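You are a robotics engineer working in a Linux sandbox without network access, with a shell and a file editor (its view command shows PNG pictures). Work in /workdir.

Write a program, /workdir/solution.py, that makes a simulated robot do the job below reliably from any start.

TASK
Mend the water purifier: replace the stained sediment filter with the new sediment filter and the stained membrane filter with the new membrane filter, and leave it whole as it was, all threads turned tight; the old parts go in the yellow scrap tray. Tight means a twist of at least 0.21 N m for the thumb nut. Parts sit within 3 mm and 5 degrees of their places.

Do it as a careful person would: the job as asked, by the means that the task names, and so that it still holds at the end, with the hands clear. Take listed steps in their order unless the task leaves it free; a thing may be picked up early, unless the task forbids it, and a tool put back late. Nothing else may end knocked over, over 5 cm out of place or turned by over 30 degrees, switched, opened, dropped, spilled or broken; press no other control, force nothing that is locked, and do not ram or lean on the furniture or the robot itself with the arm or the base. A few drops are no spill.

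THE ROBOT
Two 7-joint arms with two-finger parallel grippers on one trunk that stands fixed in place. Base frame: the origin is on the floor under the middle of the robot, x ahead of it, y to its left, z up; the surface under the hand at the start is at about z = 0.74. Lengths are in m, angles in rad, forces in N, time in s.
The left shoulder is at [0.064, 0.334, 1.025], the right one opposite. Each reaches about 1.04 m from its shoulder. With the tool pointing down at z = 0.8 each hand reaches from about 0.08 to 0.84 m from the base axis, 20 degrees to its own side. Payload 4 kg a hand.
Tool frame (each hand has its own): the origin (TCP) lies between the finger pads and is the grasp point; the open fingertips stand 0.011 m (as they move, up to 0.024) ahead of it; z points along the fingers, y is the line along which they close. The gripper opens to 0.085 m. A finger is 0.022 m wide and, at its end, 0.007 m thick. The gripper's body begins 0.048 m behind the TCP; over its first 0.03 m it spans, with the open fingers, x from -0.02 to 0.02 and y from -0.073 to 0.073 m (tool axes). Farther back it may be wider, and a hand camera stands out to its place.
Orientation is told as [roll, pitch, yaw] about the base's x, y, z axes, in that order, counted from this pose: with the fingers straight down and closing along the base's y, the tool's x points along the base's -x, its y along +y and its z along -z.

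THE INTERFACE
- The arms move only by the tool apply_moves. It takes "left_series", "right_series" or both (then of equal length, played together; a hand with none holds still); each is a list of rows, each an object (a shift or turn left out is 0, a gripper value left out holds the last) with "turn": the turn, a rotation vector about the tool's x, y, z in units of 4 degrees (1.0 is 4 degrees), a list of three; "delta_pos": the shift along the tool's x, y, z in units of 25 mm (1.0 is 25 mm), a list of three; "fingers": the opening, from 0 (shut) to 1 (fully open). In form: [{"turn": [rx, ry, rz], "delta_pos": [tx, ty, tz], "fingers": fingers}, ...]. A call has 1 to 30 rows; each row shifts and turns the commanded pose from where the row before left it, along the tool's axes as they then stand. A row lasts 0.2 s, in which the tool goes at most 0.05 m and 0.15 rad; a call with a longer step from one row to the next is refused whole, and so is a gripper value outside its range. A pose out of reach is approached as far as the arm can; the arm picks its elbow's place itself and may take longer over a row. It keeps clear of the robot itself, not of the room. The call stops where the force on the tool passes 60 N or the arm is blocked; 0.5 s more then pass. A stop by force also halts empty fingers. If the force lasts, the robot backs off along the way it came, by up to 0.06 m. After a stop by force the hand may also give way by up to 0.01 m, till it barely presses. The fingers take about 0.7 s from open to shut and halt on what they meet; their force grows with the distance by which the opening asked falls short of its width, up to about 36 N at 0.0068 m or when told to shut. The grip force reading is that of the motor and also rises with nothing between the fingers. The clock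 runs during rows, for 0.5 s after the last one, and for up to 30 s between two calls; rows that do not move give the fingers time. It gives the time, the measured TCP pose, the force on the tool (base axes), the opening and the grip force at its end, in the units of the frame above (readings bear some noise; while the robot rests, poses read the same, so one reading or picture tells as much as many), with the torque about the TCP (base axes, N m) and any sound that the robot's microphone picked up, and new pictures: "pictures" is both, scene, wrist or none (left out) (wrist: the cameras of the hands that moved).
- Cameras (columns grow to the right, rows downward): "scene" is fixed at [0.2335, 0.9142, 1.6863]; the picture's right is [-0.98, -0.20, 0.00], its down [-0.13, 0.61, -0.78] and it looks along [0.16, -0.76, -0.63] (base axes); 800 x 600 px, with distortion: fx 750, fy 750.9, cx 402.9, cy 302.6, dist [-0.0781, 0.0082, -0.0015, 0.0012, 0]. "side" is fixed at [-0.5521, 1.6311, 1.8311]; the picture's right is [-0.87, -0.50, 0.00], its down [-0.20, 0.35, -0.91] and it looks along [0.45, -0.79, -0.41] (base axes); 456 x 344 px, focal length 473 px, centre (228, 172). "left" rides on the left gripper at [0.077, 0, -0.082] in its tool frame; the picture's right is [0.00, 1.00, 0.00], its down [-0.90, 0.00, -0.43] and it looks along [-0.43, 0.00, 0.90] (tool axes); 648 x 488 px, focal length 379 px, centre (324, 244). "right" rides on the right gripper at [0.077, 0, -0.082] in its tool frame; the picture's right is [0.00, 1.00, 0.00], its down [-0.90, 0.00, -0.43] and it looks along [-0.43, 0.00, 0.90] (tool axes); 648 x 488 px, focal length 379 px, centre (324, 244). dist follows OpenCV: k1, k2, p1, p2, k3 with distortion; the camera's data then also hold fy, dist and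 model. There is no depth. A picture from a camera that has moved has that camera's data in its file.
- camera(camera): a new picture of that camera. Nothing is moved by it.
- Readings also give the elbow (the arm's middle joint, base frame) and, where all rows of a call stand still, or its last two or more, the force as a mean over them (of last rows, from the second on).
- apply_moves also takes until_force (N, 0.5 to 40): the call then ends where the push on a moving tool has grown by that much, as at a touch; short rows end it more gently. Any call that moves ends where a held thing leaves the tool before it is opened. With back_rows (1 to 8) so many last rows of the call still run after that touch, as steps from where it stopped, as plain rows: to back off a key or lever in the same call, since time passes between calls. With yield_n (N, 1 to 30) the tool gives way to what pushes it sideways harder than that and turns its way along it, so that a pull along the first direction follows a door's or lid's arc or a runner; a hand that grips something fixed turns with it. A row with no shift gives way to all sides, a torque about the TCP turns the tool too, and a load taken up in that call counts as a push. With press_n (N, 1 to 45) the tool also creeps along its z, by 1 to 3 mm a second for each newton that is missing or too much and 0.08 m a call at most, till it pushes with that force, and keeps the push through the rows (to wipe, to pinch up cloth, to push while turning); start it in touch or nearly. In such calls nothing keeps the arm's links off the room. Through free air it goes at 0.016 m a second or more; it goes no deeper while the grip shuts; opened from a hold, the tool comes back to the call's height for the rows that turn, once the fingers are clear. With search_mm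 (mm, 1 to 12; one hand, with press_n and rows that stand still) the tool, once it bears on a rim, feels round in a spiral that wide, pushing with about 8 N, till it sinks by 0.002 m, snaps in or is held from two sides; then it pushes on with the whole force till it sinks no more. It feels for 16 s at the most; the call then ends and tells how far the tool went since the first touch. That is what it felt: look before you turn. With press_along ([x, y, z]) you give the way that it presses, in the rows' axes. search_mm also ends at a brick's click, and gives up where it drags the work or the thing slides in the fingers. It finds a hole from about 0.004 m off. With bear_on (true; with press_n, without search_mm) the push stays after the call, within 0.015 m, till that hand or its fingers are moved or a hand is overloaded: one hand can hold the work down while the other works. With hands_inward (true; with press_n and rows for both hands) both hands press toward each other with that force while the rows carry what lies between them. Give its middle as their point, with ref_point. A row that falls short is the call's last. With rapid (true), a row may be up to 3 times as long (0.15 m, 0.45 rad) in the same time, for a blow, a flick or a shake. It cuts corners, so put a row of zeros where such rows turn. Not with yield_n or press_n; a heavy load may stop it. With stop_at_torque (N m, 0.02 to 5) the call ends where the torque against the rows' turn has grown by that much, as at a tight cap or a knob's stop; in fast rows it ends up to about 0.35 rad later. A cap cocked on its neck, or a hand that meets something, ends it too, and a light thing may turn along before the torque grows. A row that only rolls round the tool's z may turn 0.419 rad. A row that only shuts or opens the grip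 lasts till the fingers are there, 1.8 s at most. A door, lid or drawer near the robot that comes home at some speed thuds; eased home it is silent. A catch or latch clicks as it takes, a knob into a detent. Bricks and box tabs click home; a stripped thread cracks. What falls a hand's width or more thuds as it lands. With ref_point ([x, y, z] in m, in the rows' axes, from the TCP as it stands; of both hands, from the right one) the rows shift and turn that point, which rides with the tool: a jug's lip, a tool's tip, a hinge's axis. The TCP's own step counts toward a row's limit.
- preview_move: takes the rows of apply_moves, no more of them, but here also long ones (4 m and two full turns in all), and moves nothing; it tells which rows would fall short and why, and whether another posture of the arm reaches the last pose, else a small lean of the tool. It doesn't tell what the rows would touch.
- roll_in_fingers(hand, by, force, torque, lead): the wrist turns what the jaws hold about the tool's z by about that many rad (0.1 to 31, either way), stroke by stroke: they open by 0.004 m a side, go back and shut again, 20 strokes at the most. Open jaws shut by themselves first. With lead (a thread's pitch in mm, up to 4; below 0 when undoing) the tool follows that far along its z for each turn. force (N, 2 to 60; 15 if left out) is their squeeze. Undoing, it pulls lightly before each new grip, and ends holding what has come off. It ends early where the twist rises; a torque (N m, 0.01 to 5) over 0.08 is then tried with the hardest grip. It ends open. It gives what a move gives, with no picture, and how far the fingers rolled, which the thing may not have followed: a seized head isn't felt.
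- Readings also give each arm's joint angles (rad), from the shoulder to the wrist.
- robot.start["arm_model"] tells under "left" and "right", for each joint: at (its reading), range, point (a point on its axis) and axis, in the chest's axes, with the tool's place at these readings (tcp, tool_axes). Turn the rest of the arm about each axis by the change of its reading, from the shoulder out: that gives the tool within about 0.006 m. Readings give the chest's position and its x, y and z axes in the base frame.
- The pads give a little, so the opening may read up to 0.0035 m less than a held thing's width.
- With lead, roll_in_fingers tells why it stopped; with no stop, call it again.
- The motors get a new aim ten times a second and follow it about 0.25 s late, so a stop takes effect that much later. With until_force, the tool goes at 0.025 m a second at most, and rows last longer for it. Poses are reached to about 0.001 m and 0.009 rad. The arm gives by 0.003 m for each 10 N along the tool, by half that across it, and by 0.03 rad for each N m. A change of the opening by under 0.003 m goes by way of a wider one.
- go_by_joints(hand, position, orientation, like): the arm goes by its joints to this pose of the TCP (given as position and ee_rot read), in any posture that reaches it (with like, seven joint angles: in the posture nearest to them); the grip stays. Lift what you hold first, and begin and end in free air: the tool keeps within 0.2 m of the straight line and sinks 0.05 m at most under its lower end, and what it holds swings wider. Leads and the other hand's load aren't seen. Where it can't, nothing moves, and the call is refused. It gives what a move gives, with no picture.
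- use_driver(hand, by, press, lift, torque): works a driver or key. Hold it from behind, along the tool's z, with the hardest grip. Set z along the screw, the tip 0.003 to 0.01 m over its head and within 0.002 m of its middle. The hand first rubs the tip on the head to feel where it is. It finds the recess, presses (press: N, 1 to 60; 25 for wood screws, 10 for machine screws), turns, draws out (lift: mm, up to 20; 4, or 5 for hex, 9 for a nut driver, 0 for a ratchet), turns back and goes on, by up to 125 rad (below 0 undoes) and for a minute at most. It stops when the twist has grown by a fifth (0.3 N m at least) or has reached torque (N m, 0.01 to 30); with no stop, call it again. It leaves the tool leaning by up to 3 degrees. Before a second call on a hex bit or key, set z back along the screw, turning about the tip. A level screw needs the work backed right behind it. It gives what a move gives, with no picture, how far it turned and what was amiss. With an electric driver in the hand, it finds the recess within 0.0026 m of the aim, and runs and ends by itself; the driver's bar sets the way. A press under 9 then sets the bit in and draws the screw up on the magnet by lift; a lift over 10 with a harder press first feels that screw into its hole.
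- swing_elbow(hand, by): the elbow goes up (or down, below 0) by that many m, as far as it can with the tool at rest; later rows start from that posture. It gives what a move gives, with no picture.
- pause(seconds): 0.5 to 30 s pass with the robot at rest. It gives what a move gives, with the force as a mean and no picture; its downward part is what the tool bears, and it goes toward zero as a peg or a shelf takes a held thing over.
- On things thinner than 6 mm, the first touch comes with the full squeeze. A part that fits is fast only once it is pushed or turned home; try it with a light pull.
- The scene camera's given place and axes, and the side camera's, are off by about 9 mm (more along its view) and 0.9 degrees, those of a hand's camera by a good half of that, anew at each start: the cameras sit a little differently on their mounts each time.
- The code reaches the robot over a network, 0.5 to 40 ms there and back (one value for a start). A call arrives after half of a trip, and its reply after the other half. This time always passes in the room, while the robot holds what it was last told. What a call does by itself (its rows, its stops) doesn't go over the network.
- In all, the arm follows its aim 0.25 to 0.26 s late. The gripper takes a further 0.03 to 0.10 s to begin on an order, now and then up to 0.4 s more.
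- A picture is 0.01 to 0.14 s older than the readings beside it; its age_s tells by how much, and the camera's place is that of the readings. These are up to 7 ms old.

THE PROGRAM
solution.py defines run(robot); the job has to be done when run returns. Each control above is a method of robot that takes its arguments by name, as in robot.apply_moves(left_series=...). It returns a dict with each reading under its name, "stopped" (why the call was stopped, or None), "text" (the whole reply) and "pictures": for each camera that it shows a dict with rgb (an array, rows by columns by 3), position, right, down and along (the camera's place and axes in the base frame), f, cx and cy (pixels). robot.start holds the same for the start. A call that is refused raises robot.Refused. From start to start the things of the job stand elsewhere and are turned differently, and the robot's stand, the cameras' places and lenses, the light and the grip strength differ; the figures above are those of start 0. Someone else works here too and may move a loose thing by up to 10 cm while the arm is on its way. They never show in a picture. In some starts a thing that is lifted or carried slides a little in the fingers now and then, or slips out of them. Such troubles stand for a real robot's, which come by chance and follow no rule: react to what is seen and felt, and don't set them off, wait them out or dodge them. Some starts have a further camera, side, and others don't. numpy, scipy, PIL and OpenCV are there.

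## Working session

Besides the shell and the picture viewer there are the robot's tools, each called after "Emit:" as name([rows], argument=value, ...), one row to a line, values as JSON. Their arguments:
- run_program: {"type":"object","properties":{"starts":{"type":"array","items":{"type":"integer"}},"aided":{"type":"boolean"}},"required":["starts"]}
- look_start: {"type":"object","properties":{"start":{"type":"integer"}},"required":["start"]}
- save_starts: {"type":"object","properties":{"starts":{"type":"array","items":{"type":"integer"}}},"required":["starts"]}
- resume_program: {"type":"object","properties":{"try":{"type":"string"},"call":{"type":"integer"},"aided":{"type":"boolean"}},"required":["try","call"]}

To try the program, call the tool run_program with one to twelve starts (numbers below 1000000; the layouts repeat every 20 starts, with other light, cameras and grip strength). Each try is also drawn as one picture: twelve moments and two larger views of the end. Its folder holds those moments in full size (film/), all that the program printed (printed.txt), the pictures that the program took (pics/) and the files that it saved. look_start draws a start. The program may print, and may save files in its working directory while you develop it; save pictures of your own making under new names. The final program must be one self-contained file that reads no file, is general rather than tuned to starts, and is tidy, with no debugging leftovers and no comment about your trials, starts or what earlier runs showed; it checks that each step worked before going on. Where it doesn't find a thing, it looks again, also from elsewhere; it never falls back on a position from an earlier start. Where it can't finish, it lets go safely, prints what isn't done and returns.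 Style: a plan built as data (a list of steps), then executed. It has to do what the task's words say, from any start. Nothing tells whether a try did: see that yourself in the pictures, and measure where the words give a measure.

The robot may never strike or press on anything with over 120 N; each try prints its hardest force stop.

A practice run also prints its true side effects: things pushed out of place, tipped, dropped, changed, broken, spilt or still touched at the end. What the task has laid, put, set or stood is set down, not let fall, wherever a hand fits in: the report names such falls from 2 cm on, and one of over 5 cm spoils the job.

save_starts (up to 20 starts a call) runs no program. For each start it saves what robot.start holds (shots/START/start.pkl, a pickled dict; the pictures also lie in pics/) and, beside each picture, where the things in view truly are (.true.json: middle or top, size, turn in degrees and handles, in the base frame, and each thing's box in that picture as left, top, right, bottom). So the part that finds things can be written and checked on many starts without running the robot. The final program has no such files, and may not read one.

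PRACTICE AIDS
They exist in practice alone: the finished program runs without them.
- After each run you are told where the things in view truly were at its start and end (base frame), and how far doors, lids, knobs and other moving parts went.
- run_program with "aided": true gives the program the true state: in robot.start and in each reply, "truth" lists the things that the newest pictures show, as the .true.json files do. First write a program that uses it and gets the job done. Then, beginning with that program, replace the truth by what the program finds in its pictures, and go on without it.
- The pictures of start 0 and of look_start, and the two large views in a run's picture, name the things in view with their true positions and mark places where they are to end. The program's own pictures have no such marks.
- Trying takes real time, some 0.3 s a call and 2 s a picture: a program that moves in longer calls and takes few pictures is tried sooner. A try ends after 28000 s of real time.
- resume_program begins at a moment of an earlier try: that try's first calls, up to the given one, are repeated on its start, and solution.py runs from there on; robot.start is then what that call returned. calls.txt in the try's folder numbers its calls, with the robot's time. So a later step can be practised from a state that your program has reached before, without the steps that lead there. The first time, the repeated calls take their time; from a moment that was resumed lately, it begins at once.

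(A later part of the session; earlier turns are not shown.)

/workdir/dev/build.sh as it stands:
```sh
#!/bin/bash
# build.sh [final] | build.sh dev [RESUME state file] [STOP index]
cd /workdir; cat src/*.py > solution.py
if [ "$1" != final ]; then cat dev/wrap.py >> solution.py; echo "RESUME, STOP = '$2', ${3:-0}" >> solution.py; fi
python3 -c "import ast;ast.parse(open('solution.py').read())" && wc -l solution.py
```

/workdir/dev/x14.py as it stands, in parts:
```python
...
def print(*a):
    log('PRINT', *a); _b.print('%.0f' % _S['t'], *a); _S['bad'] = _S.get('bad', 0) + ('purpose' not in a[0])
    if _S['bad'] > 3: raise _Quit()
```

Emit:
run_program(starts=[152,153,154,155,156,157,158,159,160,161,162,163])

```text
start 152: the program ran to its end; ended at 1322 s after 719 calls; force stops 0; side effects: none; picture: runs/044_start152/film.png
truly, at the start (base frame, m): purifier base middle [0.377, -0.205, 0.829], turned -90.0 degrees; sediment filter middle [0.577, -0.163, 0.816], turned 148.0 degrees; carbon filter middle [0.377, -0.167, 0.846], turned -90.0 degrees; membrane filter middle [0.58, -0.051, 0.816], turned -130.0 degrees; polishing filter middle [0.377, -0.319, 0.846], turned -90.0 degrees; clamp plate middle [0.377, -0.205, 0.912], turned -90.0 degrees; link pipe middle [0.377, -0.129, 0.923], turned -90.0 degrees; link pipe middle [0.377, -0.281, 0.923], turned -90.0 degrees; thumb nut middle [0.378, -0.045, 0.914], turned -90.0 degrees; thumb nut middle [0.377, -0.365, 0.914], turned -90.0 degrees; stained sediment filter middle [0.378, -0.091, 0.846], turned -90.0 degrees; stained membrane filter middle [0.377, -0.243, 0.846], turned -90.0 degrees; scrap top [0.555, -0.382, 0.744], turned -92.0 degrees; black can cover middle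 [0.6, 0.205, 0.762], turned -90.0 degrees; blue lock grip middle [0.475, 0.19, 0.752], turned -90.0 degrees; purifier leaflet middle [0.807, -0.227, 0.873], turned -89.0 degrees
truly, at the end (base frame, m): purifier base middle [0.376, -0.205, 0.829], turned -90.0 degrees; sediment filter middle [0.375, -0.092, 0.846], turned 147.0 degrees; carbon filter middle [0.376, -0.167, 0.846], turned -90.0 degrees; membrane filter middle [0.375, -0.244, 0.846], turned -146.0 degrees; polishing filter middle [0.376, -0.319, 0.846], turned -90.0 degrees; clamp plate middle [0.376, -0.204, 0.912], turned -90.0 degrees; link pipe middle [0.376, -0.129, 0.923], turned -90.0 degrees; link pipe middle [0.375, -0.281, 0.923], turned -90.0 degrees; thumb nut middle [0.376, -0.045, 0.914], turned 16.0 degrees; thumb nut middle [0.376, -0.365, 0.914], turned -128.0 degrees; stained sediment filter middle [0.506, -0.381, 0.82], turned -120.0 degrees; stained membrane filter middle [0.603, -0.382, 0.82], turned -45.0 degrees; scrap top [0.555, -0.382, 0.744], turned -92.0 degrees; orange gas can middle [0.46, 0.325, 0.805], turned -90.0 degrees; pot support middle [0.383, 0.435, 0.764], turned 0.0 degrees; pot support middle [0.383, 0.485, 0.764], turned 0.0 degrees
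screw_on: the second nut is not where it was
The purifier is mended.

start 153: the program ran to its end; ended at 1570 s after 907 calls; force stops 0; side effects: none; picture: runs/044_start153/film.png
truly, at the start (base frame, m): purifier base middle [0.506, -0.091, 0.829], turned -88.0 degrees; sediment filter middle [0.469, 0.184, 0.816], turned 13.0 degrees; carbon filter middle [0.505, -0.053, 0.846], turned -88.0 degrees; membrane filter middle [0.337, -0.007, 0.816], turned -155.0 degrees; polishing filter middle [0.509, -0.205, 0.846], turned -88.0 degrees; clamp plate middle [0.506, -0.091, 0.912], turned -88.0 degrees; link pipe middle [0.504, -0.015, 0.923], turned -88.0 degrees; link pipe middle [0.508, -0.167, 0.923], turned -88.0 degrees; thumb nut middle [0.502, 0.069, 0.914], turned -88.0 degrees; thumb nut middle [0.511, -0.251, 0.914], turned -88.0 degrees; stained sediment filter middle [0.503, 0.023, 0.846], turned -88.0 degrees; stained membrane filter middle [0.507, -0.129, 0.846], turned -88.0 degrees; scrap top [0.559, -0.372, 0.744], turned -93.0 degrees; yellow scrap tray middle [0.559, -0.372, 0.762], turned -93.0 degrees
truly, at the end (base frame, m): purifier base middle [0.506, -0.091, 0.829], turned -89.0 degrees; sediment filter middle [0.503, 0.023, 0.846], turned 28.0 degrees; carbon filter middle [0.505, -0.053, 0.846], turned -89.0 degrees; membrane filter middle [0.506, -0.128, 0.846], turned 120.0 degrees; polishing filter middle [0.509, -0.205, 0.846], turned -89.0 degrees; clamp plate middle [0.506, -0.09, 0.912], turned -89.0 degrees; link pipe middle [0.504, -0.014, 0.923], turned -89.0 degrees; link pipe middle [0.508, -0.167, 0.923], turned -89.0 degrees; thumb nut middle [0.502, 0.069, 0.914], turned 105.0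 degrees; thumb nut middle [0.51, -0.251, 0.914], turned 14.0 degrees; stained sediment filter middle [0.511, -0.37, 0.82], turned 62.0 degrees; stained membrane filter middle [0.606, -0.375, 0.82], turned -60.0 degrees; scrap top [0.559, -0.372, 0.744], turned -93.0 degrees; orange gas can middle [0.41, 0.425, 0.805], turned -90.0 degrees; green battery middle [0.355, 0.36, 0.765], turned -90.0 degrees; pot support middle [0.333, 0.535, 0.764], turned 0.0 degrees
put_in: the new membrane filter met something on its way down
screw_on: the first nut is not where it was
The purifier is mended.

start 154: the program ran to its end; ended at 1342 s after 767 calls; force stops 0; side effects: none; picture: runs/044_start154/film.png
truly, at the start (base frame, m): purifier base middle [0.444, -0.081, 0.829], turned -47.0 degrees; sediment filter middle [0.321, 0.194, 0.816], turned 6.0 degrees; carbon filter middle [0.418, -0.053, 0.846], turned -47.0 degrees; membrane filter middle [0.433, 0.149, 0.816], turned -111.0 degrees; polishing filter middle [0.522, -0.164, 0.846], turned -47.0 degrees; clamp plate middle [0.444, -0.081, 0.912], turned -47.0 degrees; link pipe middle [0.392, -0.025, 0.923], turned -47.0 degrees; link pipe middle [0.496, -0.136, 0.923], turned -47.0 degrees; thumb nut middle [0.334, 0.036, 0.914], turned -47.0 degrees; thumb nut middle [0.553, -0.197, 0.914], turned -47.0 degrees; stained sediment filter middle [0.366, 0.003, 0.846], turned -47.0 degrees; stained membrane filter middle [0.47, -0.108, 0.846], turned -47.0 degrees; scrap top [0.425, -0.369, 0.744], turned -107.0 degrees; blue lock grip middle [0.425, 0.29, 0.752], turned -90.0 degrees; black can cover middle [0.55, 0.305, 0.762], turned -90.0 degrees; purifier leaflet middle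 [0.767, -0.009, 0.873], turned -94.0 degrees
truly, at the end (base frame, m): purifier base middle [0.444, -0.081, 0.829], turned -47.0 degrees; sediment filter middle [0.366, 0.002, 0.846], turned 4.0 degrees; carbon filter middle [0.418, -0.053, 0.846], turned -47.0 degrees; membrane filter middle [0.47, -0.109, 0.846], turned -97.0 degrees; polishing filter middle [0.521, -0.164, 0.846], turned -47.0 degrees; clamp plate middle [0.443, -0.081, 0.912], turned -47.0 degrees; link pipe middle [0.391, -0.026, 0.923], turned -47.0 degrees; link pipe middle [0.496, -0.136, 0.923], turned -47.0 degrees; thumb nut middle [0.334, 0.036, 0.914], turned 38.0 degrees; thumb nut middle [0.553, -0.198, 0.914], turned -38.0 degrees; stained sediment filter middle [0.472, -0.383, 0.82], turned 64.0 degrees; stained membrane filter middle [0.38, -0.355, 0.82], turned -150.0 degrees; orange gas can middle [0.41, 0.425, 0.805], turned -90.0 degrees; green battery middle [0.355, 0.36, 0.765], turned -90.0 degrees; pot support middle [0.333, 0.535, 0.764], turned 0.0 degrees; gas knob middle [0.315, 0.425, 0.749], turned -20.0 degrees
The purifier is mended.

start 155: the program ran to its end; ended at 1360 s after 793 calls; force stops 0; side effects: none; picture: runs/044_start155/film.png
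truly, at the start (base frame, m): purifier base middle [0.513, -0.141, 0.829], turned -99.0 degrees; sediment filter middle [0.396, 0.141, 0.816], turned -132.0 degrees; carbon filter middle [0.519, -0.104, 0.846], turned -99.0 degrees; membrane filter middle [0.528, 0.112, 0.816], turned 20.0 degrees; polishing filter middle [0.496, -0.254, 0.846], turned -99.0 degrees; clamp plate middle [0.513, -0.141, 0.912], turned -99.0 degrees; link pipe middle [0.524, -0.066, 0.923], turned -99.0 degrees; link pipe middle [0.502, -0.217, 0.923], turned -99.0 degrees; thumb nut middle [0.537, 0.017, 0.914], turned -99.0 degrees; thumb nut middle [0.489, -0.3, 0.914], turned -99.0 degrees; stained sediment filter middle [0.53, -0.029, 0.846], turned -99.0 degrees; stained membrane filter middle [0.507, -0.179, 0.846], turned -99.0 degrees; scrap top [0.375, -0.441, 0.744], turned -94.0 degrees
truly, at the end (base frame, m): purifier base middle [0.513, -0.141, 0.829], turned -99.0 degrees; sediment filter middle [0.531, -0.029, 0.846], turned 145.0 degrees; carbon filter middle [0.519, -0.104, 0.846], turned -99.0 degrees; membrane filter middle [0.508, -0.179, 0.846], turned -34.0 degrees; polishing filter middle [0.496, -0.254, 0.846], turned -99.0 degrees; clamp plate middle [0.514, -0.141, 0.912], turned -99.0 degrees; link pipe middle [0.525, -0.066, 0.923], turned -99.0 degrees; link pipe middle [0.502, -0.216, 0.923], turned -99.0 degrees; thumb nut middle [0.537, 0.017, 0.914], turned -8.0 degrees; thumb nut middle [0.489, -0.3, 0.914], turned -77.0 degrees; stained sediment filter middle [0.327, -0.437, 0.82], turned -135.0 degrees; stained membrane filter middle [0.423, -0.445, 0.82], turned -60.0 degrees; scrap top [0.375, -0.441, 0.744], turned -94.0 degrees; orange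 gas can middle [0.41, 0.375, 0.805], turned -90.0 degrees; pot support middle [0.333, 0.485, 0.764], turned 0.0 degrees; pot support middle [0.333, 0.535, 0.764], turned 0.0 degrees
The purifier is mended.

start 156: the program ran to its end; ended at 1391 s after 775 calls; force stops 0; side effects: none; picture: runs/044_start156/film.png
truly, at the start (base frame, m): purifier base middle [0.436, -0.045, 0.829], turned -44.0 degrees; sediment filter middle [0.577, 0.187, 0.816], turned 174.0 degrees; carbon filter middle [0.408, -0.018, 0.846], turned -44.0 degrees; membrane filter middle [0.469, 0.19, 0.816], turned 70.0 degrees; polishing filter middle [0.518, -0.124, 0.846], turned -44.0 degrees; clamp plate middle [0.436, -0.045, 0.912], turned -44.0 degrees; link pipe middle [0.381, 0.008, 0.923], turned -44.0 degrees; link pipe middle [0.49, -0.097, 0.923], turned -44.0 degrees; thumb nut middle [0.32, 0.066, 0.914], turned -44.0 degrees; thumb nut middle [0.551, -0.155, 0.914], turned -44.0 degrees; stained sediment filter middle [0.353, 0.034, 0.846], turned -44.0 degrees; stained membrane filter middle [0.463, -0.071, 0.846], turned -44.0 degrees; scrap top [0.544, -0.331, 0.744], turned -111.0 degrees; yellow scrap tray middle [0.544, -0.331, 0.762], turned -111.0 degrees; yellow spark button middle [0.33, 0.295, 0.753], turned -90.0 degrees; blue lock grip middle [0.425, 0.29, 0.752], turned -90.0 degrees
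truly, at the end (base frame, m): purifier base middle [0.436, -0.045, 0.829], turned -44.0 degrees; sediment filter middle [0.354, 0.035, 0.846], turned -140.0 degrees; carbon filter middle [0.408, -0.018, 0.846], turned -44.0 degrees; membrane filter middle [0.462, -0.071, 0.846], turned 132.0 degrees; polishing filter middle [0.518, -0.124, 0.846], turned -44.0 degrees; clamp plate middle [0.435, -0.044, 0.912], turned -44.0 degrees; link pipe middle [0.381, 0.008, 0.923], turned -44.0 degrees; link pipe middle [0.49, -0.097, 0.923], turned -44.0 degrees; thumb nut middle [0.32, 0.066, 0.914], turned -119.0 degrees; thumb nut middle [0.551, -0.155, 0.914], turned -48.0 degrees; stained sediment filter middle [0.499, -0.314, 0.82], turned -70.0 degrees; stained membrane filter middle [0.589, -0.348, 0.82], turned -45.0 degrees; orange gas can middle [0.41, 0.425, 0.805], turned -90.0 degrees; green battery middle [0.355, 0.36, 0.765], turned -90.0 degrees; pot support middle [0.333, 0.535, 0.764], turned 0.0 degrees; gas knob middle [0.315, 0.425, 0.749], turned -20.0 degrees
The purifier is mended.

start 157: the program ran to its end; ended at 1327 s after 752 calls; force stops 0; side effects: none; picture: runs/044_start157/film.png
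truly, at the start (base frame, m): purifier base middle [0.417, -0.138, 0.829], turned -85.0 degrees; sediment filter middle [0.302, 0.134, 0.816], turned 65.0 degrees; carbon filter middle [0.413, -0.101, 0.846], turned -85.0 degrees; membrane filter middle [0.572, 0.082, 0.816], turned 86.0 degrees; polishing filter middle [0.428, -0.252, 0.846], turned -85.0 degrees; clamp plate middle [0.417, -0.138, 0.912], turned -85.0 degrees; link pipe middle [0.41, -0.063, 0.923], turned -85.0 degrees; link pipe middle [0.424, -0.214, 0.923], turned -85.0 degrees; thumb nut middle [0.402, 0.021, 0.914], turned -85.0 degrees; thumb nut middle [0.432, -0.298, 0.914], turned -85.0 degrees; stained sediment filter middle [0.406, -0.025, 0.846], turned -85.0 degrees; stained membrane filter middle [0.421, -0.176, 0.846], turned -85.0 degrees; scrap top [0.4, -0.422, 0.744], turned -86.0 degrees
truly, at the end (base frame, m): purifier base middle [0.417, -0.138, 0.829], turned -85.0 degrees; sediment filter middle [0.407, -0.024, 0.846], turned 25.0 degrees; carbon filter middle [0.413, -0.101, 0.846], turned -85.0 degrees; membrane filter middle [0.421, -0.176, 0.846], turned 31.0 degrees; polishing filter middle [0.427, -0.252, 0.846], turned -84.0 degrees; clamp plate middle [0.417, -0.138, 0.912], turned -85.0 degrees; link pipe middle [0.41, -0.063, 0.923], turned -85.0 degrees; link pipe middle [0.424, -0.214, 0.923], turned -85.0 degrees; thumb nut middle [0.402, 0.021, 0.914], turned 17.0 degrees; thumb nut middle [0.432, -0.298, 0.914], turned -47.0 degrees; stained sediment filter middle [0.448, -0.42, 0.82], turned -119.0 degrees; stained membrane filter middle [0.352, -0.426, 0.82], turned -135.0 degrees; scrap top [0.4, -0.422, 0.744], turned -86.0 degrees; orange gas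 can middle [0.36, 0.375, 0.805], turned -90.0 degrees; pot support middle [0.283, 0.485, 0.764], turned 0.0 degrees; green battery middle [0.305, 0.31, 0.765], turned -90.0 degrees
The purifier is mended.

start 158: the program ran to its end; ended at 1348 s after 767 calls; force stops 0; side effects: none; picture: runs/044_start158/film.png
truly, at the start (base frame, m): purifier base middle [0.414, -0.114, 0.829], turned -80.0 degrees; sediment filter middle [0.611, -0.123, 0.816], turned -162.0 degrees; carbon filter middle [0.407, -0.076, 0.846], turned -80.0 degrees; membrane filter middle [0.421, 0.128, 0.816], turned -57.0 degrees; polishing filter middle [0.434, -0.226, 0.846], turned -80.0 degrees; clamp plate middle [0.414, -0.114, 0.912], turned -80.0 degrees; link pipe middle [0.401, -0.039, 0.923], turned -80.0 degrees; link pipe middle [0.428, -0.188, 0.923], turned -80.0 degrees; thumb nut middle [0.386, 0.044, 0.914], turned -80.0 degrees; thumb nut middle [0.442, -0.271, 0.914], turned -80.0 degrees; stained sediment filter middle [0.394, -0.001, 0.846], turned -80.0 degrees; stained membrane filter middle [0.421, -0.151, 0.846], turned -80.0 degrees; scrap top [0.521, -0.436, 0.744], turned -87.0 degrees; blue lock grip middle [0.475, 0.24, 0.752], turned -90.0 degrees; yellow spark button middle [0.38, 0.245, 0.753], turned -90.0 degrees; black can cover middle [0.6, 0.255, 0.762], turned -90.0 degrees
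truly, at the end (base frame, m): purifier base middle [0.413, -0.114, 0.829], turned -80.0 degrees; sediment filter middle [0.393, -0.001, 0.846], turned -122.0 degrees; carbon filter middle [0.406, -0.076, 0.846], turned -80.0 degrees; membrane filter middle [0.419, -0.151, 0.846], turned -153.0 degrees; polishing filter middle [0.433, -0.226, 0.846], turned -80.0 degrees; clamp plate middle [0.413, -0.113, 0.912], turned -80.0 degrees; link pipe middle [0.4, -0.039, 0.923], turned -80.0 degrees; link pipe middle [0.426, -0.189, 0.923], turned -80.0 degrees; thumb nut middle [0.386, 0.044, 0.914], turned 132.0 degrees; thumb nut middle [0.44, -0.271, 0.914], turned -35.0 degrees; stained sediment filter middle [0.568, -0.434, 0.82], turned -120.0 degrees; stained membrane filter middle [0.472, -0.437, 0.82], turned -135.0 degrees; scrap top [0.521, -0.436, 0.744], turned -87.0 degrees; orange gas can middle [0.46, 0.375, 0.805], turned -90.0 degrees; gas knob middle [0.365, 0.375, 0.749], turned -20.0 degrees; green battery middle [0.405, 0.31, 0.765], turned -90.0 degrees
put_in: the second pipe is not where it was
The purifier is mended.

start 159: the program ran to its end; ended at 1364 s after 751 calls; force stops 0; side effects: none; picture: runs/044_start159/film.png
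truly, at the start (base frame, m): purifier base middle [0.512, -0.04, 0.829], turned -101.0 degrees; sediment filter middle [0.327, 0.017, 0.816], turned 142.0 degrees; carbon filter middle [0.519, -0.003, 0.846], turned -101.0 degrees; membrane filter middle [0.351, 0.204, 0.816], turned 43.0 degrees; polishing filter middle [0.49, -0.152, 0.846], turned -101.0 degrees; clamp plate middle [0.512, -0.04, 0.912], turned -101.0 degrees; link pipe middle [0.526, 0.034, 0.923], turned -101.0 degrees; link pipe middle [0.497, -0.115, 0.923], turned -101.0 degrees; thumb nut middle [0.543, 0.117, 0.914], turned -101.0 degrees; thumb nut middle [0.481, -0.198, 0.914], turned -101.0 degrees; stained sediment filter middle [0.534, 0.071, 0.846], turned -101.0 degrees; stained membrane filter middle [0.505, -0.078, 0.846], turned -101.0 degrees; scrap top [0.479, -0.363, 0.744], turned -110.0 degrees; yellow spark button middle [0.33, 0.295, 0.753], turned -90.0 degrees; blue lock grip middle [0.425, 0.29, 0.752], turned -90.0 degrees
truly, at the end (base frame, m): purifier base middle [0.511, -0.04, 0.829], turned -101.0 degrees; sediment filter middle [0.532, 0.072, 0.846], turned 86.0 degrees; carbon filter middle [0.518, -0.003, 0.846], turned -101.0 degrees; membrane filter middle [0.504, -0.078, 0.846], turned -88.0 degrees; polishing filter middle [0.488, -0.152, 0.846], turned -101.0 degrees; clamp plate middle [0.511, -0.04, 0.912], turned -101.0 degrees; link pipe middle [0.525, 0.034, 0.923], turned -101.0 degrees; link pipe middle [0.496, -0.115, 0.923], turned -101.0 degrees; thumb nut middle [0.542, 0.116, 0.914], turned -61.0 degrees; thumb nut middle [0.479, -0.197, 0.914], turned -164.0 degrees; stained sediment filter middle [0.432, -0.346, 0.82], turned -105.0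 degrees; stained membrane filter middle [0.524, -0.38, 0.82], turned -60.0 degrees; scrap top [0.479, -0.363, 0.744], turned -110.0 degrees; orange gas can middle [0.41, 0.425, 0.805], turned -90.0 degrees; green battery middle [0.355, 0.36, 0.765], turned -90.0 degrees; pot support middle [0.333, 0.535, 0.764], turned 0.0 degrees
The purifier is mended.

start 160: the program ran to its end; ended at 1501 s after 869 calls; force stops 0; side effects: none; picture: runs/044_start160/film.png
truly, at the start (base frame, m): purifier base middle [0.449, -0.055, 0.829], turned -128.0 degrees; sediment filter middle [0.43, 0.192, 0.816], turned -139.0 degrees; carbon filter middle [0.473, -0.025, 0.846], turned -128.0 degrees; membrane filter middle [0.532, 0.203, 0.816], turned -15.0 degrees; polishing filter middle [0.379, -0.144, 0.846], turned -128.0 degrees; clamp plate middle [0.449, -0.055, 0.912], turned -128.0 degrees; link pipe middle [0.496, 0.005, 0.923], turned -128.0 degrees; link pipe middle [0.402, -0.114, 0.923], turned -128.0 degrees; thumb nut middle [0.548, 0.071, 0.914], turned -128.0 degrees; thumb nut middle [0.351, -0.18, 0.914], turned -128.0 degrees; stained sediment filter middle [0.52, 0.035, 0.846], turned -128.0 degrees; stained membrane filter middle [0.426, -0.084, 0.846], turned -128.0 degrees; scrap top [0.482, -0.359, 0.744], turned -97.0 degrees; blue lock grip middle [0.425, 0.29, 0.752], turned -90.0 degrees; black can cover middle [0.55, 0.305, 0.762], turned -90.0 degrees; yellow spark button middle [0.33, 0.295, 0.753], turned -90.0 degrees
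truly, at the end (base frame, m): purifier base middle [0.45, -0.054, 0.829], turned -128.0 degrees; sediment filter middle [0.521, 0.035, 0.846], turned -147.0 degrees; carbon filter middle [0.473, -0.025, 0.846], turned -128.0 degrees; membrane filter middle [0.427, -0.084, 0.846], turned -52.0 degrees; polishing filter middle [0.379, -0.144, 0.846], turned -128.0 degrees; clamp plate middle [0.45, -0.054, 0.912], turned -128.0 degrees; link pipe middle [0.497, 0.006, 0.923], turned -128.0 degrees; link pipe middle [0.403, -0.114, 0.923], turned -128.0 degrees; thumb nut middle [0.548, 0.071, 0.914], turned -20.0 degrees; thumb nut middle [0.351, -0.18, 0.914], turned -163.0 degrees; stained sediment filter middle [0.434, -0.353, 0.82], turned -105.0 degrees; stained membrane filter middle [0.53, -0.365, 0.82], turned -135.0 degrees; orange gas can middle [0.41, 0.425, 0.805], turned -90.0 degrees; green battery middle [0.355, 0.36, 0.765], turned -90.0 degrees; pot support middle [0.333, 0.535, 0.764], turned 0.0 degrees; gas knob middle [0.315, 0.425, 0.749], turned -20.0 degrees
The purifier is mended.

start 161: the program ran to its end; ended at 1528 s after 850 calls; force stops 0; side effects: none; picture: runs/044_start161/film.png
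truly, at the start (base frame, m): purifier base middle [0.518, -0.078, 0.829], turned -156.0 degrees; sediment filter middle [0.366, 0.105, 0.816], turned 93.0 degrees; carbon filter middle [0.552, -0.063, 0.846], turned -156.0 degrees; membrane filter middle [0.513, 0.149, 0.816], turned -25.0 degrees; polishing filter middle [0.413, -0.124, 0.846], turned -156.0 degrees; clamp plate middle [0.518, -0.078, 0.912], turned -156.0 degrees; link pipe middle [0.587, -0.047, 0.923], turned -156.0 degrees; link pipe middle [0.448, -0.109, 0.923], turned -156.0 degrees; thumb nut middle [0.664, -0.013, 0.914], turned -156.0 degrees; thumb nut middle [0.371, -0.143, 0.914], turned -156.0 degrees; stained sediment filter middle [0.622, -0.032, 0.846], turned -156.0 degrees; stained membrane filter middle [0.483, -0.094, 0.846], turned -156.0 degrees; scrap top [0.489, -0.3, 0.744], turned -85.0 degrees; yellow scrap tray middle [0.489, -0.3, 0.762], turned -85.0 degrees; blue lock grip middle [0.475, 0.29, 0.752], turned -90.0 degrees; yellow spark button middle [0.38, 0.295, 0.753], turned -90.0 degrees
truly, at the end (base frame, m): purifier base middle [0.518, -0.078, 0.829], turned -156.0 degrees; sediment filter middle [0.622, -0.032, 0.846], turned -3.0 degrees; carbon filter middle [0.552, -0.063, 0.846], turned -156.0 degrees; membrane filter middle [0.484, -0.093, 0.846], turned -91.0 degrees; polishing filter middle [0.414, -0.124, 0.846], turned -156.0 degrees; clamp plate middle [0.519, -0.078, 0.912], turned -156.0 degrees; link pipe middle [0.587, -0.047, 0.923], turned -156.0 degrees; link pipe middle [0.449, -0.109, 0.923], turned -156.0 degrees; thumb nut middle [0.664, -0.013, 0.914], turned 111.0 degrees; thumb nut middle [0.371, -0.143, 0.914], turned -53.0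 degrees; stained sediment filter middle [0.537, -0.296, 0.82], turned -91.0 degrees; stained membrane filter middle [0.44, -0.304, 0.82], turned -120.0 degrees; scrap top [0.489, -0.3, 0.744], turned -85.0 degrees; orange gas can middle [0.46, 0.425, 0.805], turned -90.0 degrees; green battery middle [0.405, 0.36, 0.765], turned -90.0 degrees; gas knob middle [0.365, 0.425, 0.749], turned -20.0 degrees
screw_on: the first nut is not where it was
The purifier is mended.

start 162: the program ran to its end; ended at 1674 s after 895 calls; force stops 0; side effects: none; picture: runs/044_start162/film.png
truly, at the start (base frame, m): purifier base middle [0.42, -0.061, 0.829], turned -86.0 degrees; sediment filter middle [0.584, -0.053, 0.816], turned -85.0 degrees; carbon filter middle [0.417, -0.023, 0.846], turned -86.0 degrees; membrane filter middle [0.607, 0.123, 0.816], turned -86.0 degrees; polishing filter middle [0.429, -0.175, 0.846], turned -86.0 degrees; clamp plate middle [0.42, -0.061, 0.912], turned -86.0 degrees; link pipe middle [0.414, 0.014, 0.923], turned -86.0 degrees; link pipe middle [0.426, -0.137, 0.923], turned -86.0 degrees; thumb nut middle [0.407, 0.098, 0.914], turned -86.0 degrees; thumb nut middle [0.432, -0.221, 0.914], turned -86.0 degrees; stained sediment filter middle [0.411, 0.052, 0.846], turned -86.0 degrees; stained membrane filter middle [0.423, -0.099, 0.846], turned -86.0 degrees; scrap top [0.434, -0.374, 0.744], turned -99.0 degrees; blue lock grip middle [0.475, 0.29, 0.752], turned -90.0 degrees; yellow spark button middle [0.38, 0.295, 0.753], turned -90.0 degrees; purifier leaflet middle [0.781, 0.019, 0.873], turned -94.0 degrees
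truly, at the end (base frame, m): purifier base middle [0.419, -0.061, 0.829], turned -86.0 degrees; sediment filter middle [0.411, 0.053, 0.846], turned -96.0 degrees; carbon filter middle [0.417, -0.023, 0.846], turned -83.0 degrees; membrane filter middle [0.423, -0.099, 0.846], turned 56.0 degrees; polishing filter middle [0.428, -0.175, 0.846], turned -86.0 degrees; clamp plate middle [0.42, -0.06, 0.912], turned -86.0 degrees; link pipe middle [0.415, 0.015, 0.923], turned -86.0 degrees; link pipe middle [0.425, -0.137, 0.923], turned -86.0 degrees; thumb nut middle [0.407, 0.098, 0.914], turned -149.0 degrees; thumb nut middle [0.431, -0.221, 0.914], turned -114.0 degrees; stained sediment filter middle [0.482, -0.381, 0.82], turned -120.0 degrees; stained membrane filter middle [0.423, -0.333, 0.82], turned -60.0 degrees; scrap top [0.434, -0.374, 0.744], turned -99.0 degrees; orange gas can middle [0.46, 0.425, 0.805], turned -90.0 degrees; green battery middle [0.405, 0.36, 0.765], turned -90.0 degrees; gas knob middle [0.365, 0.425, 0.749], turned -20.0 degrees
scrap: the stained membrane filter met something on its way down
put_in: the new membrane filter slipped out of the fingers
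put_in: the first pipe is not where it was
The purifier is mended.

start 163: the program ran to its end; ended at 1372 s after 777 calls; force stops 0; side effects: none; picture: runs/044_start163/film.png
truly, at the start (base frame, m): purifier base middle [0.463, -0.13, 0.829], turned -131.0 degrees; sediment filter middle [0.257, -0.034, 0.816], turned 173.0 degrees; carbon filter middle [0.488, -0.101, 0.846], turned -131.0 degrees; membrane filter middle [0.304, 0.128, 0.816], turned -134.0 degrees; polishing filter middle [0.389, -0.216, 0.846], turned -131.0 degrees; clamp plate middle [0.463, -0.13, 0.912], turned -131.0 degrees; link pipe middle [0.513, -0.072, 0.923], turned -131.0 degrees; link pipe middle [0.414, -0.187, 0.923], turned -131.0 degrees; thumb nut middle [0.568, -0.008, 0.914], turned -131.0 degrees; thumb nut middle [0.359, -0.251, 0.914], turned -131.0 degrees; stained sediment filter middle [0.538, -0.043, 0.846], turned -131.0 degrees; stained membrane filter middle [0.439, -0.158, 0.846], turned -131.0 degrees; scrap top [0.467, -0.42, 0.744], turned -95.0 degrees
truly, at the end (base frame, m): purifier base middle [0.463, -0.129, 0.829], turned -131.0 degrees; sediment filter middle [0.536, -0.043, 0.846], turned 118.0 degrees; carbon filter middle [0.487, -0.1, 0.846], turned -131.0 degrees; membrane filter middle [0.437, -0.158, 0.846], turned 145.0 degrees; polishing filter middle [0.388, -0.216, 0.846], turned -131.0 degrees; clamp plate middle [0.463, -0.128, 0.912], turned -131.0 degrees; link pipe middle [0.512, -0.071, 0.923], turned -131.0 degrees; link pipe middle [0.413, -0.186, 0.923], turned -131.0 degrees; thumb nut middle [0.567, -0.008, 0.914], turned 51.0 degrees; thumb nut middle [0.358, -0.25, 0.914], turned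 -110.0 degrees; stained sediment filter middle [0.513, -0.424, 0.82], turned -120.0 degrees; stained membrane filter middle [0.419, -0.416, 0.82], turned -135.0 degrees; scrap top [0.467, -0.42, 0.744], turned -95.0 degrees; orange gas can middle [0.36, 0.375, 0.805], turned -90.0 degrees; pot support middle [0.283, 0.485, 0.764], turned 0.0 degrees; green battery middle [0.305, 0.31, 0.765], turned -90.0 degrees
screw_on: the first nut is not where it was
The purifier is mended.
```

```bash
cd /workdir && ls runs/044_start153 && head -5 runs/044_start153/calls.txt && sed -n 330,470p runs/044_start153/calls.txt | cut -c1-110 | awk 'NR%1==0' | head -20
```

```text
calls.txt
film
film.png
pics
printed.txt
solution.py
1 3.6 s go_by_joints
2 6.0 s go_by_joints
3 8.4 s go_by_joints
4 16.7 s go_by_joints
5 17.7 s pause
330 581.3 s camera
331 586.6 s go_by_joints
332 587.6 s pause
333 587.6 s camera
334 595.9 s go_by_joints
335 596.8 s apply_moves
336 597.8 s pause
337 597.8 s camera
338 604.4 s apply_moves
339 606.1 s apply_moves
340 607.1 s pause
341 607.1 s camera
342 608.4 s apply_moves
343 610.9 s apply_moves
344 612.5 s apply_moves
345 614.5 s apply_moves
346 616.6 s apply_moves
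347 619.0 s go_by_joints
348 620.0 s pause
349 620.0 s camera
```

View /workdir/runs/044_start162/film.png

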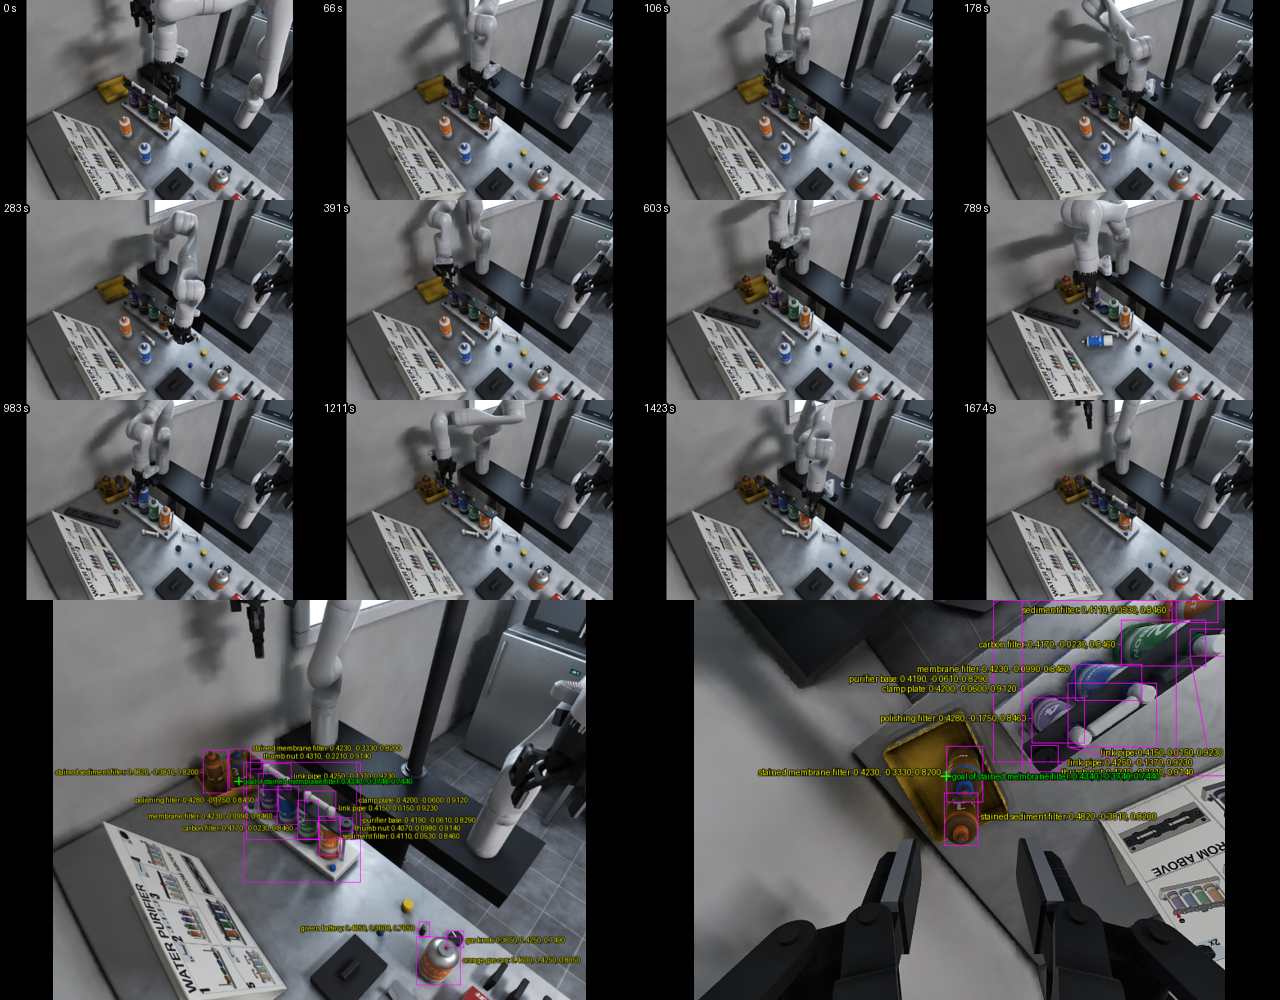

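```bash
cd /workdir && dev/build.sh dev '' 12 && cat dev/l.sh && cat dev/x13.py
```

```text
1696 solution.py
#!/bin/bash
# l.sh rundir : tidy log
sed 's/head pan, tilt: \[[^]]*\]//; s/ elb \[[^]]*\]//; s/  */ /g; s/; the commanded pose is now the measured one//' /workdir/runs/$1/log.txt
_done = set()
def fumble(self, thing, k):
    B = self.bench
    arm = self.fetch(thing, B.seat(thing))
    if (thing.name, k) in _done:
        print('on purpose: recovered', thing.name, k); return
    rng = np.random.default_rng([SEED, _S['seed'], k])
    spot = B.free_spot(thing, [arm]); seat = B.seat(thing)
    s = rng.choice([0, rng.uniform(0.0, .5), rng.uniform(.3, 1), 1]) if 'new' not in thing.name else 1
    xy = (1 - s) * seat[:2, 3] + s * spot[:2, 3]
    yaw = heading(seat) + s * wrap(heading(spot) - heading(seat), np.pi)
    yaw = min((yaw, yaw + np.pi), key=lambda y: arm.strain(xy, y)) if thing.kind.period else arm.easy_yaw(xy)
    arm.come_over(tool_down(*xy, 1, yaw), arm.carrying_height())
    way = np.r_[spot[:2, 3] - seat[:2, 3], 0]; way *= rng.choice((-1, 1)) * 0.012 / np.linalg.norm(way)
    if s in (0, 1):
        low = (seat[2, 3] + .02 if s == 0 else TABLE + .04) + thing.hang
        self.lower(arm, at_height(arm.aim, rng.uniform(min(low, arm.aim[2, 3]), arm.aim[2, 3])))
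        way = np.r_[rng.normal(0, .001, 2), 0.002]
    _done.add((thing.name, k)); _S['bad'] = 0
    arm.held = None; thing.lose()
    arm.call('apply_moves', **{arm.name + '_series': [dict(delta_pos=(way @ arm.aim[:3, :3] / .025).tolist(), fingers=arm.hold.opening / .085)] * 4})
    arm.aim = arm.pose
    raise Trouble('dropped on purpose %s %d s=%.2f from %s call %d' % (thing.name, k, s, thing.pose[:3, 3] * 1000, _S['n']))
_find = Job.find
def _findw(self, thing):
    try: _find(self, thing)
    finally:
        name = thing.name.replace('new ', ''); name = 'thumb nut' if 'nut' in name else 'link pipe' if 'pipe' in name else name
        others = [t for t in self.bench.things.values() if t is not thing and t.kinds is thing.kinds]
        xs = [x for x in _S['truth'] or [] if x['name'] == name and all(np.linalg.norm(t.middle - x['centre']) > .008 for t in others)]
        inv = np.linalg.inv(self.bench.base.pose)
        print('on purpose: lies at', *[(np.round(transform(inv, np.array(x['centre'])) * 1000).astype(int).tolist(), x.get('tilt')) for x in xs], 'LOST' if thing.lost else 'kind %d err %s' % (thing.kinds.index(thing.kind), [np.round((thing.middle - x['centre']) * 1000).astype(int).tolist() for x in xs]))
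Job.find = _findw
SEED = 1
P, Q, N = 'first pipe', 'second pipe', 'second nut'
def many(name, n): return [(fumble, name, k) for k in range(n)]
PLANS = dict(P=many(Q, 5) + [(Job.put_in, Q)],
    N=[(Job.lay_aside, Q), (Job.unscrew, N)] + many(N, 5),
    C=PLAN[1:7] + many('clamp plate', 3),
    F=many('new sediment filter', 3),
    S=PLAN[1:8] + many('stained membrane filter', 3))
WHICH = {(0.518, -0.078): 'P', (0.52, -0.16): 'P', (0.479, -0.105): 'P', (0.444, -0.081): 'P', (0.42, -0.062): 'N', (0.491,-0.079): 'N', (0.413, -0.071): 'N', (0.506, -0.091): 'C', (0.513, -0.142): 'C', (0.463, -0.13): 'S', (0.57, -0.176): 'F', (0.528, -0.059): 'S'}
_runx = run
def run(robot):
    global PLAN
    if robot.start['t'] > 1: key = KEY
    else:
        c = [x for x in robot.start['truth'] if x['name'] == 'purifier base'][0]['centre'][:2]
        key = min(WHICH, key=lambda k: np.hypot(*np.subtract(k, c)))
    _S['seed'] = list(WHICH).index(key)
    PLAN = [(Job.survey,)] + PLANS[WHICH[key]] + [(Job.withdraw,)]
    _runx(robot)
MAXN = 600
def print(*a):
    log('PRINT', *a); _b.print('%.0f' % _S['t'], *[str(x).replace('on purpose', '').replace('fumble: ', '') for x in a]); _S['bad'] = _S.get('bad', 0) + ('purpose' not in a[0])
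    if _S['bad'] > 3 or 'nowhere' in a[0]: raise _Quit()
```

Emit:
run_program(starts=[153,162])

```text
start 153: the program ran to its end; ended at 877 s after 466 calls; force stops 0; side effects: none; picture: runs/045_start153/film.png
truly, at the start (base frame, m): purifier base middle [0.506, -0.091, 0.829], turned -88.0 degrees; sediment filter middle [0.469, 0.184, 0.816], turned 13.0 degrees; carbon filter middle [0.505, -0.053, 0.846], turned -88.0 degrees; membrane filter middle [0.337, -0.007, 0.816], turned -155.0 degrees; polishing filter middle [0.509, -0.205, 0.846], turned -88.0 degrees; clamp plate middle [0.506, -0.091, 0.912], turned -88.0 degrees; link pipe middle [0.504, -0.015, 0.923], turned -88.0 degrees; link pipe middle [0.508, -0.167, 0.923], turned -88.0 degrees; thumb nut middle [0.502, 0.069, 0.914], turned -88.0 degrees; thumb nut middle [0.511, -0.251, 0.914], turned -88.0 degrees; stained sediment filter middle [0.503, 0.023, 0.846], turned -88.0 degrees; stained membrane filter middle [0.507, -0.129, 0.846], turned -88.0 degrees; scrap top [0.559, -0.372, 0.744], turned -93.0 degrees; yellow scrap tray middle [0.559, -0.372, 0.762], turned -93.0 degrees
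truly, at the end (base frame, m): purifier base middle [0.506, -0.091, 0.829], turned -88.0 degrees; sediment filter middle [0.503, 0.023, 0.846], turned 44.0 degrees; carbon filter middle [0.505, -0.053, 0.846], turned -88.0 degrees; membrane filter middle [0.507, -0.129, 0.846], turned 117.0 degrees; polishing filter middle [0.509, -0.205, 0.846], turned -89.0 degrees; clamp plate middle [0.406, -0.25, 0.757], turned -90.0 degrees; link pipe middle [0.622, -0.105, 0.755], turned -90.0 degrees; link pipe middle [0.361, 0.101, 0.755], turned -60.0 degrees; thumb nut middle [0.631, -0.214, 0.749], turned -92.0 degrees; thumb nut middle [0.347, -0.13, 0.749], turned 122.0 degrees; stained sediment filter middle [0.509, -0.369, 0.82], turned 60.0 degrees; stained membrane filter middle [0.606, -0.375, 0.82], turned -120.0 degrees; scrap top [0.559, -0.372, 0.744], turned -93.0 degrees; orange gas can middle [0.41, 0.425, 0.805], turned -90.0 degrees; purifier leaflet middle [0.828, -0.175, 0.873], turned -90.0 degrees; yellow scrap tray middle [0.559, -0.372, 0.762], turned -93.0 degrees
459 lay_aside: the second nut slipped out of the fingers
642 put_in: the new sediment filter slipped out of the fingers
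877 The purifier is mended.

start 162: the program ran to its end; ended at 792 s after 436 calls; force stops 0; side effects: none; picture: runs/045_start162/film.png
truly, at the start (base frame, m): purifier base middle [0.42, -0.061, 0.829], turned -86.0 degrees; sediment filter middle [0.584, -0.053, 0.816], turned -85.0 degrees; carbon filter middle [0.417, -0.023, 0.846], turned -86.0 degrees; membrane filter middle [0.607, 0.123, 0.816], turned -86.0 degrees; polishing filter middle [0.429, -0.175, 0.846], turned -86.0 degrees; clamp plate middle [0.42, -0.061, 0.912], turned -86.0 degrees; link pipe middle [0.414, 0.014, 0.923], turned -86.0 degrees; link pipe middle [0.426, -0.137, 0.923], turned -86.0 degrees; thumb nut middle [0.407, 0.098, 0.914], turned -86.0 degrees; thumb nut middle [0.432, -0.221, 0.914], turned -86.0 degrees; stained sediment filter middle [0.411, 0.052, 0.846], turned -86.0 degrees; stained membrane filter middle [0.423, -0.099, 0.846], turned -86.0 degrees; scrap top [0.434, -0.374, 0.744], turned -99.0 degrees; blue lock grip middle [0.475, 0.29, 0.752], turned -90.0 degrees; yellow spark button middle [0.38, 0.295, 0.753], turned -90.0 degrees; purifier leaflet middle [0.781, 0.019, 0.873], turned -94.0 degrees
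truly, at the end (base frame, m): purifier base middle [0.42, -0.061, 0.829], turned -86.0 degrees; sediment filter middle [0.412, 0.052, 0.846], turned -96.0 degrees; carbon filter middle [0.417, -0.023, 0.846], turned -86.0 degrees; membrane filter middle [0.423, -0.099, 0.846], turned -52.0 degrees; polishing filter middle [0.429, -0.175, 0.846], turned -86.0 degrees; clamp plate middle [0.668, -0.286, 0.757], turned -60.0 degrees; link pipe middle [0.524, 0.047, 0.755], turned -90.0 degrees; link pipe middle [0.37, 0.191, 0.755], turned -45.0 degrees; thumb nut middle [0.541, -0.223, 0.749], turned -82.0 degrees; thumb nut middle [0.612, -0.35, 0.749], turned 6.0 degrees; stained sediment filter middle [0.482, -0.383, 0.82], turned -120.0 degrees; stained membrane filter middle [0.387, -0.365, 0.82], turned -45.0 degrees; scrap top [0.434, -0.374, 0.744], turned -99.0 degrees; yellow scrap tray middle [0.434, -0.374, 0.762], turned -99.0 degrees; purifier leaflet middle [0.781, 0.019, 0.873], turned -94.0 degrees
792 The purifier is mended.
```

```bash
cd /workdir; ls -la --time-style=full-iso runs/045_start153 | head -8; ls -la --time-style=full-iso solution.py; awk '{printf "%s:%s:%s ", $1, $2, substr($4,1,1)} END {print ""}' <(sed -n 345,440p runs/044_start162/calls.txt); echo; awk '{printf "%s:%s:%s ", $1, $2, substr($4,1,1)} END {print ""}' <(sed -n 385,520p runs/044_start153/calls.txt); ls runs/044_start162/pics | wc -l
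```

```text
total 13312
drwxr-xr-x   4 agent agent    4096 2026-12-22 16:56:48.615928840 +0000 .
drwxr-xr-x 186 agent agent    4096 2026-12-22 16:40:16.451886993 +0000 ..
-rw-r--r--   1 agent agent   10487 1970-01-01 00:00:00.000000000 +0000 calls.txt
drwxr-xr-x   2 agent agent    4096 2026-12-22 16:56:48.575928839 +0000 film
-rw-r--r--   1 agent agent 1403101 1970-01-01 00:00:00.000000000 +0000 film.png
-rw-r--r--   1 agent agent   81287 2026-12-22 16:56:18.205763914 +0000 log.txt
drwxr-xr-x   2 agent agent    4096 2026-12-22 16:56:03.156076479 +0000 pics
-rw-r--r-- 1 agent agent 84816 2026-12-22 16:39:18.164555804 +0000 solution.py
345:642.7:p 346:642.7:c 347:643.6:a 348:650.1:a 349:653.7:a 350:654.9:a 351:657.0:a 352:657.8:a 353:658.8:p 354:658.8:c 355:661.8:g 356:665.0:g 357:668.7:g 358:669.7:p 359:669.7:c 360:675.1:g 361:676.1:p 362:676.1:c 363:681.5:g 364:682.5:p 365:682.5:c 366:691.3:g 367:692.2:a 368:693.3:p 369:693.3:c 370:699.9:a 371:701.6:a 372:702.7:p 373:702.7:c 374:704.0:a 375:706.5:a 376:708.2:a 377:710.1:a 378:712.5:a 379:713.8:a 380:714.5:a 381:717.1:g 382:718.2:p 383:718.2:c 384:723.1:g 385:724.2:p 386:724.2:c 387:729.2:g 388:730.2:p 389:730.3:c 390:743.1:g 391:749.3:g 392:753.4:g 393:756.1:g 394:757.1:p 395:757.1:c 396:762.6:g 397:763.7:p 398:763.7:c 399:768.6:g 400:769.7:p 401:769.7:c 402:778.6:a 403:787.1:g 404:787.9:a 405:788.9:p 406:788.9:c 407:795.7:a 408:798.4:a 409:799.4:p 410:799.5:c 411:800.3:a 412:804.9:a 413:806.5:a 414:808.6:a 415:811.4:a 416:816.8:g 417:821.0:g 418:822.0:p 419:822.0:c 420:822.9:a 421:829.4:a 422:834.5:a 423:838.1:a 424:839.2:a 425:843.2:a 426:843.9:a 427:844.9:p 428:845.0:c 429:846.1:g 430:846.9:a 431:847.9:p 432:847.9:c 433:854.8:a 434:857.5:a 435:858.5:p 436:858.6:c 437:861.0:a 438:865.0:s 439:869.7:a 440:871.4:a 

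385:695.8:p 386:695.8:c 387:702.5:a 388:704.2:a 389:707.8:a 390:708.7:a 391:711.0:a 392:712.0:p 393:712.0:c 394:714.2:g 395:716.1:g 396:716.8:a 397:717.8:p 398:717.8:c 399:724.4:a 400:726.1:a 401:727.1:p 402:727.1:c 403:728.0:a 404:730.5:a 405:732.3:a 406:734.2:a 407:736.4:a 408:740.3:g 409:741.3:p 410:741.3:c 411:742.8:g 412:749.1:a 413:750.1:p 414:750.1:c 415:751.3:a 416:755.6:a 417:758.1:a 418:759.1:p 419:760.1:a 420:763.6:a 421:764.6:p 422:765.6:a 423:770.1:a 424:771.1:p 425:772.1:a 426:777.6:a 427:778.6:p 428:779.6:a 429:783.1:a 430:784.1:p 431:784.8:a 432:785.8:a 433:792.3:a 434:793.3:p 435:794.0:a 436:795.0:a 437:798.5:a 438:799.5:p 439:800.2:a 440:802.6:a 441:804.7:g 442:805.7:p 443:805.7:c 444:812.3:a 445:814.2:a 446:816.0:a 447:818.1:a 448:820.4:g 449:821.4:p 450:821.4:c 451:822.9:g 452:828.0:a 453:829.0:p 454:829.0:c 455:830.3:a 456:836.8:a 457:840.2:a 458:841.8:a 459:842.9:a 460:844.8:a 461:845.5:a 462:846.8:a 463:847.5:a 464:849.8:a 465:853.6:a 466:855.1:a 467:856.6:a 468:859.4:g 469:860.7:a 470:861.7:p 471:861.7:c 472:868.5:a 473:870.2:a 474:871.2:p 475:871.2:c 476:872.1:a 477:874.7:a 478:875.8:a 479:877.7:a 480:879.8:a 481:882.0:g 482:883.0:p 483:883.0:c 484:884.5:g 485:885.8:a 486:890.9:a 487:893.4:a 488:894.4:p 489:895.1:a 490:896.2:a 491:899.8:a 492:900.8:p 493:901.5:a 494:902.6:a 495:907.1:a 496:908.1:p 497:908.9:a 498:910.3:a 499:912.0:a 500:913.1:a 501:914.3:a 502:915.4:a 503:916.1:a 504:917.2:a 505:921.0:a 506:922.0:a 507:923.1:a 508:926.6:g 509:927.5:a 510:928.5:p 511:928.5:c 512:935.2:a 513:936.9:a 514:938.0:p 515:938.0:c 516:940.5:a 517:941.7:a 518:943.6:a 519:945.7:a 520:948.6:g 
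194
```

```bash
cd /workdir && ls runs/044_start162/pics | head -6; python3 - <<'E'
import glob,cv2,numpy as np
out=[]
for run,calls in (('044_start162',(338,346)),('044_start153',(410,443))):
    cams=[int(l.split()[0]) for l in open(f'runs/{run}/calls.txt') if 'camera' in l]
    pics=sorted(p for p in glob.glob(f'runs/{run}/pics/*') if not p.endswith('json'))
    print(len(cams),len(pics),pics[:6],[c for c in cams if 300<c<350])
    off=len(pics)-len(cams)
    for c in calls:
        i=int(np.argmin(np.abs(np.array(cams)-c)))
        im=cv2.imread(pics[i+off]); cv2.putText(im,f'{run} {cams[i]}',(10,30),0,0.8,(0,0,255),2); out.append(cv2.resize(im,None,fx=.5,fy=.5))
cv2.imwrite('pics/slide.png',np.hstack(out))
E
```

```text
000_left.json
000_left.png
000_right.json
000_right.png
000_scene.json
000_scene.png
93 97 ['runs/044_start162/pics/000_left.png', 'runs/044_start162/pics/000_right.png', 'runs/044_start162/pics/000_scene.png', 'runs/044_start162/pics/000_side.png', 'runs/044_start162/pics/007_right.png', 'runs/044_start162/pics/012_right.png'] [301, 309, 313, 329, 332, 339, 346]
85 89 ['runs/044_start153/pics/000_left.png', 'runs/044_start153/pics/000_right.png', 'runs/044_start153/pics/000_scene.png', 'runs/044_start153/pics/000_side.png', 'runs/044_start153/pics/008_right.png', 'runs/044_start153/pics/013_right.png'] [303, 306, 315, 322, 327, 330, 333, 337, 341, 349]
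```

View /workdir/pics/slide.png

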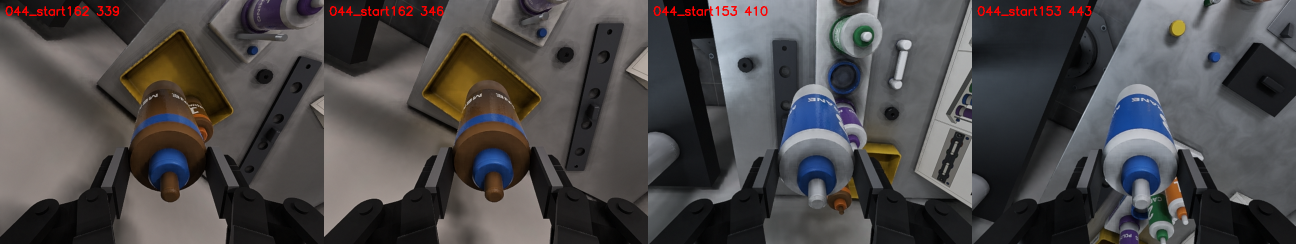

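```bash
cd /workdir && python3 - <<'E'
import glob,cv2,numpy as np
out=[]
for run,calls in (('044_start162',(273,278,309,339)),('044_start153',(315,349,357,410))):
    pics=sorted(p for p in glob.glob(f'runs/{run}/pics/*right.png'))
    ns=np.array([int(p.split('/')[-1][:3]) for p in pics]); row=[]
    for c in calls:
        i=int(np.argmin(np.abs(ns-c)))
        im=cv2.imread(pics[i])[130:470,170:480].copy(); cv2.putText(im,f'{run[-3:]} {ns[i]}',(10,30),0,0.8,(0,0,255),2); row.append(im)
    out.append(np.hstack(row))
cv2.imwrite('pics/slide.png',cv2.resize(np.vstack(out),None,fx=.7,fy=.7))
E
```

```text
(no output)
```

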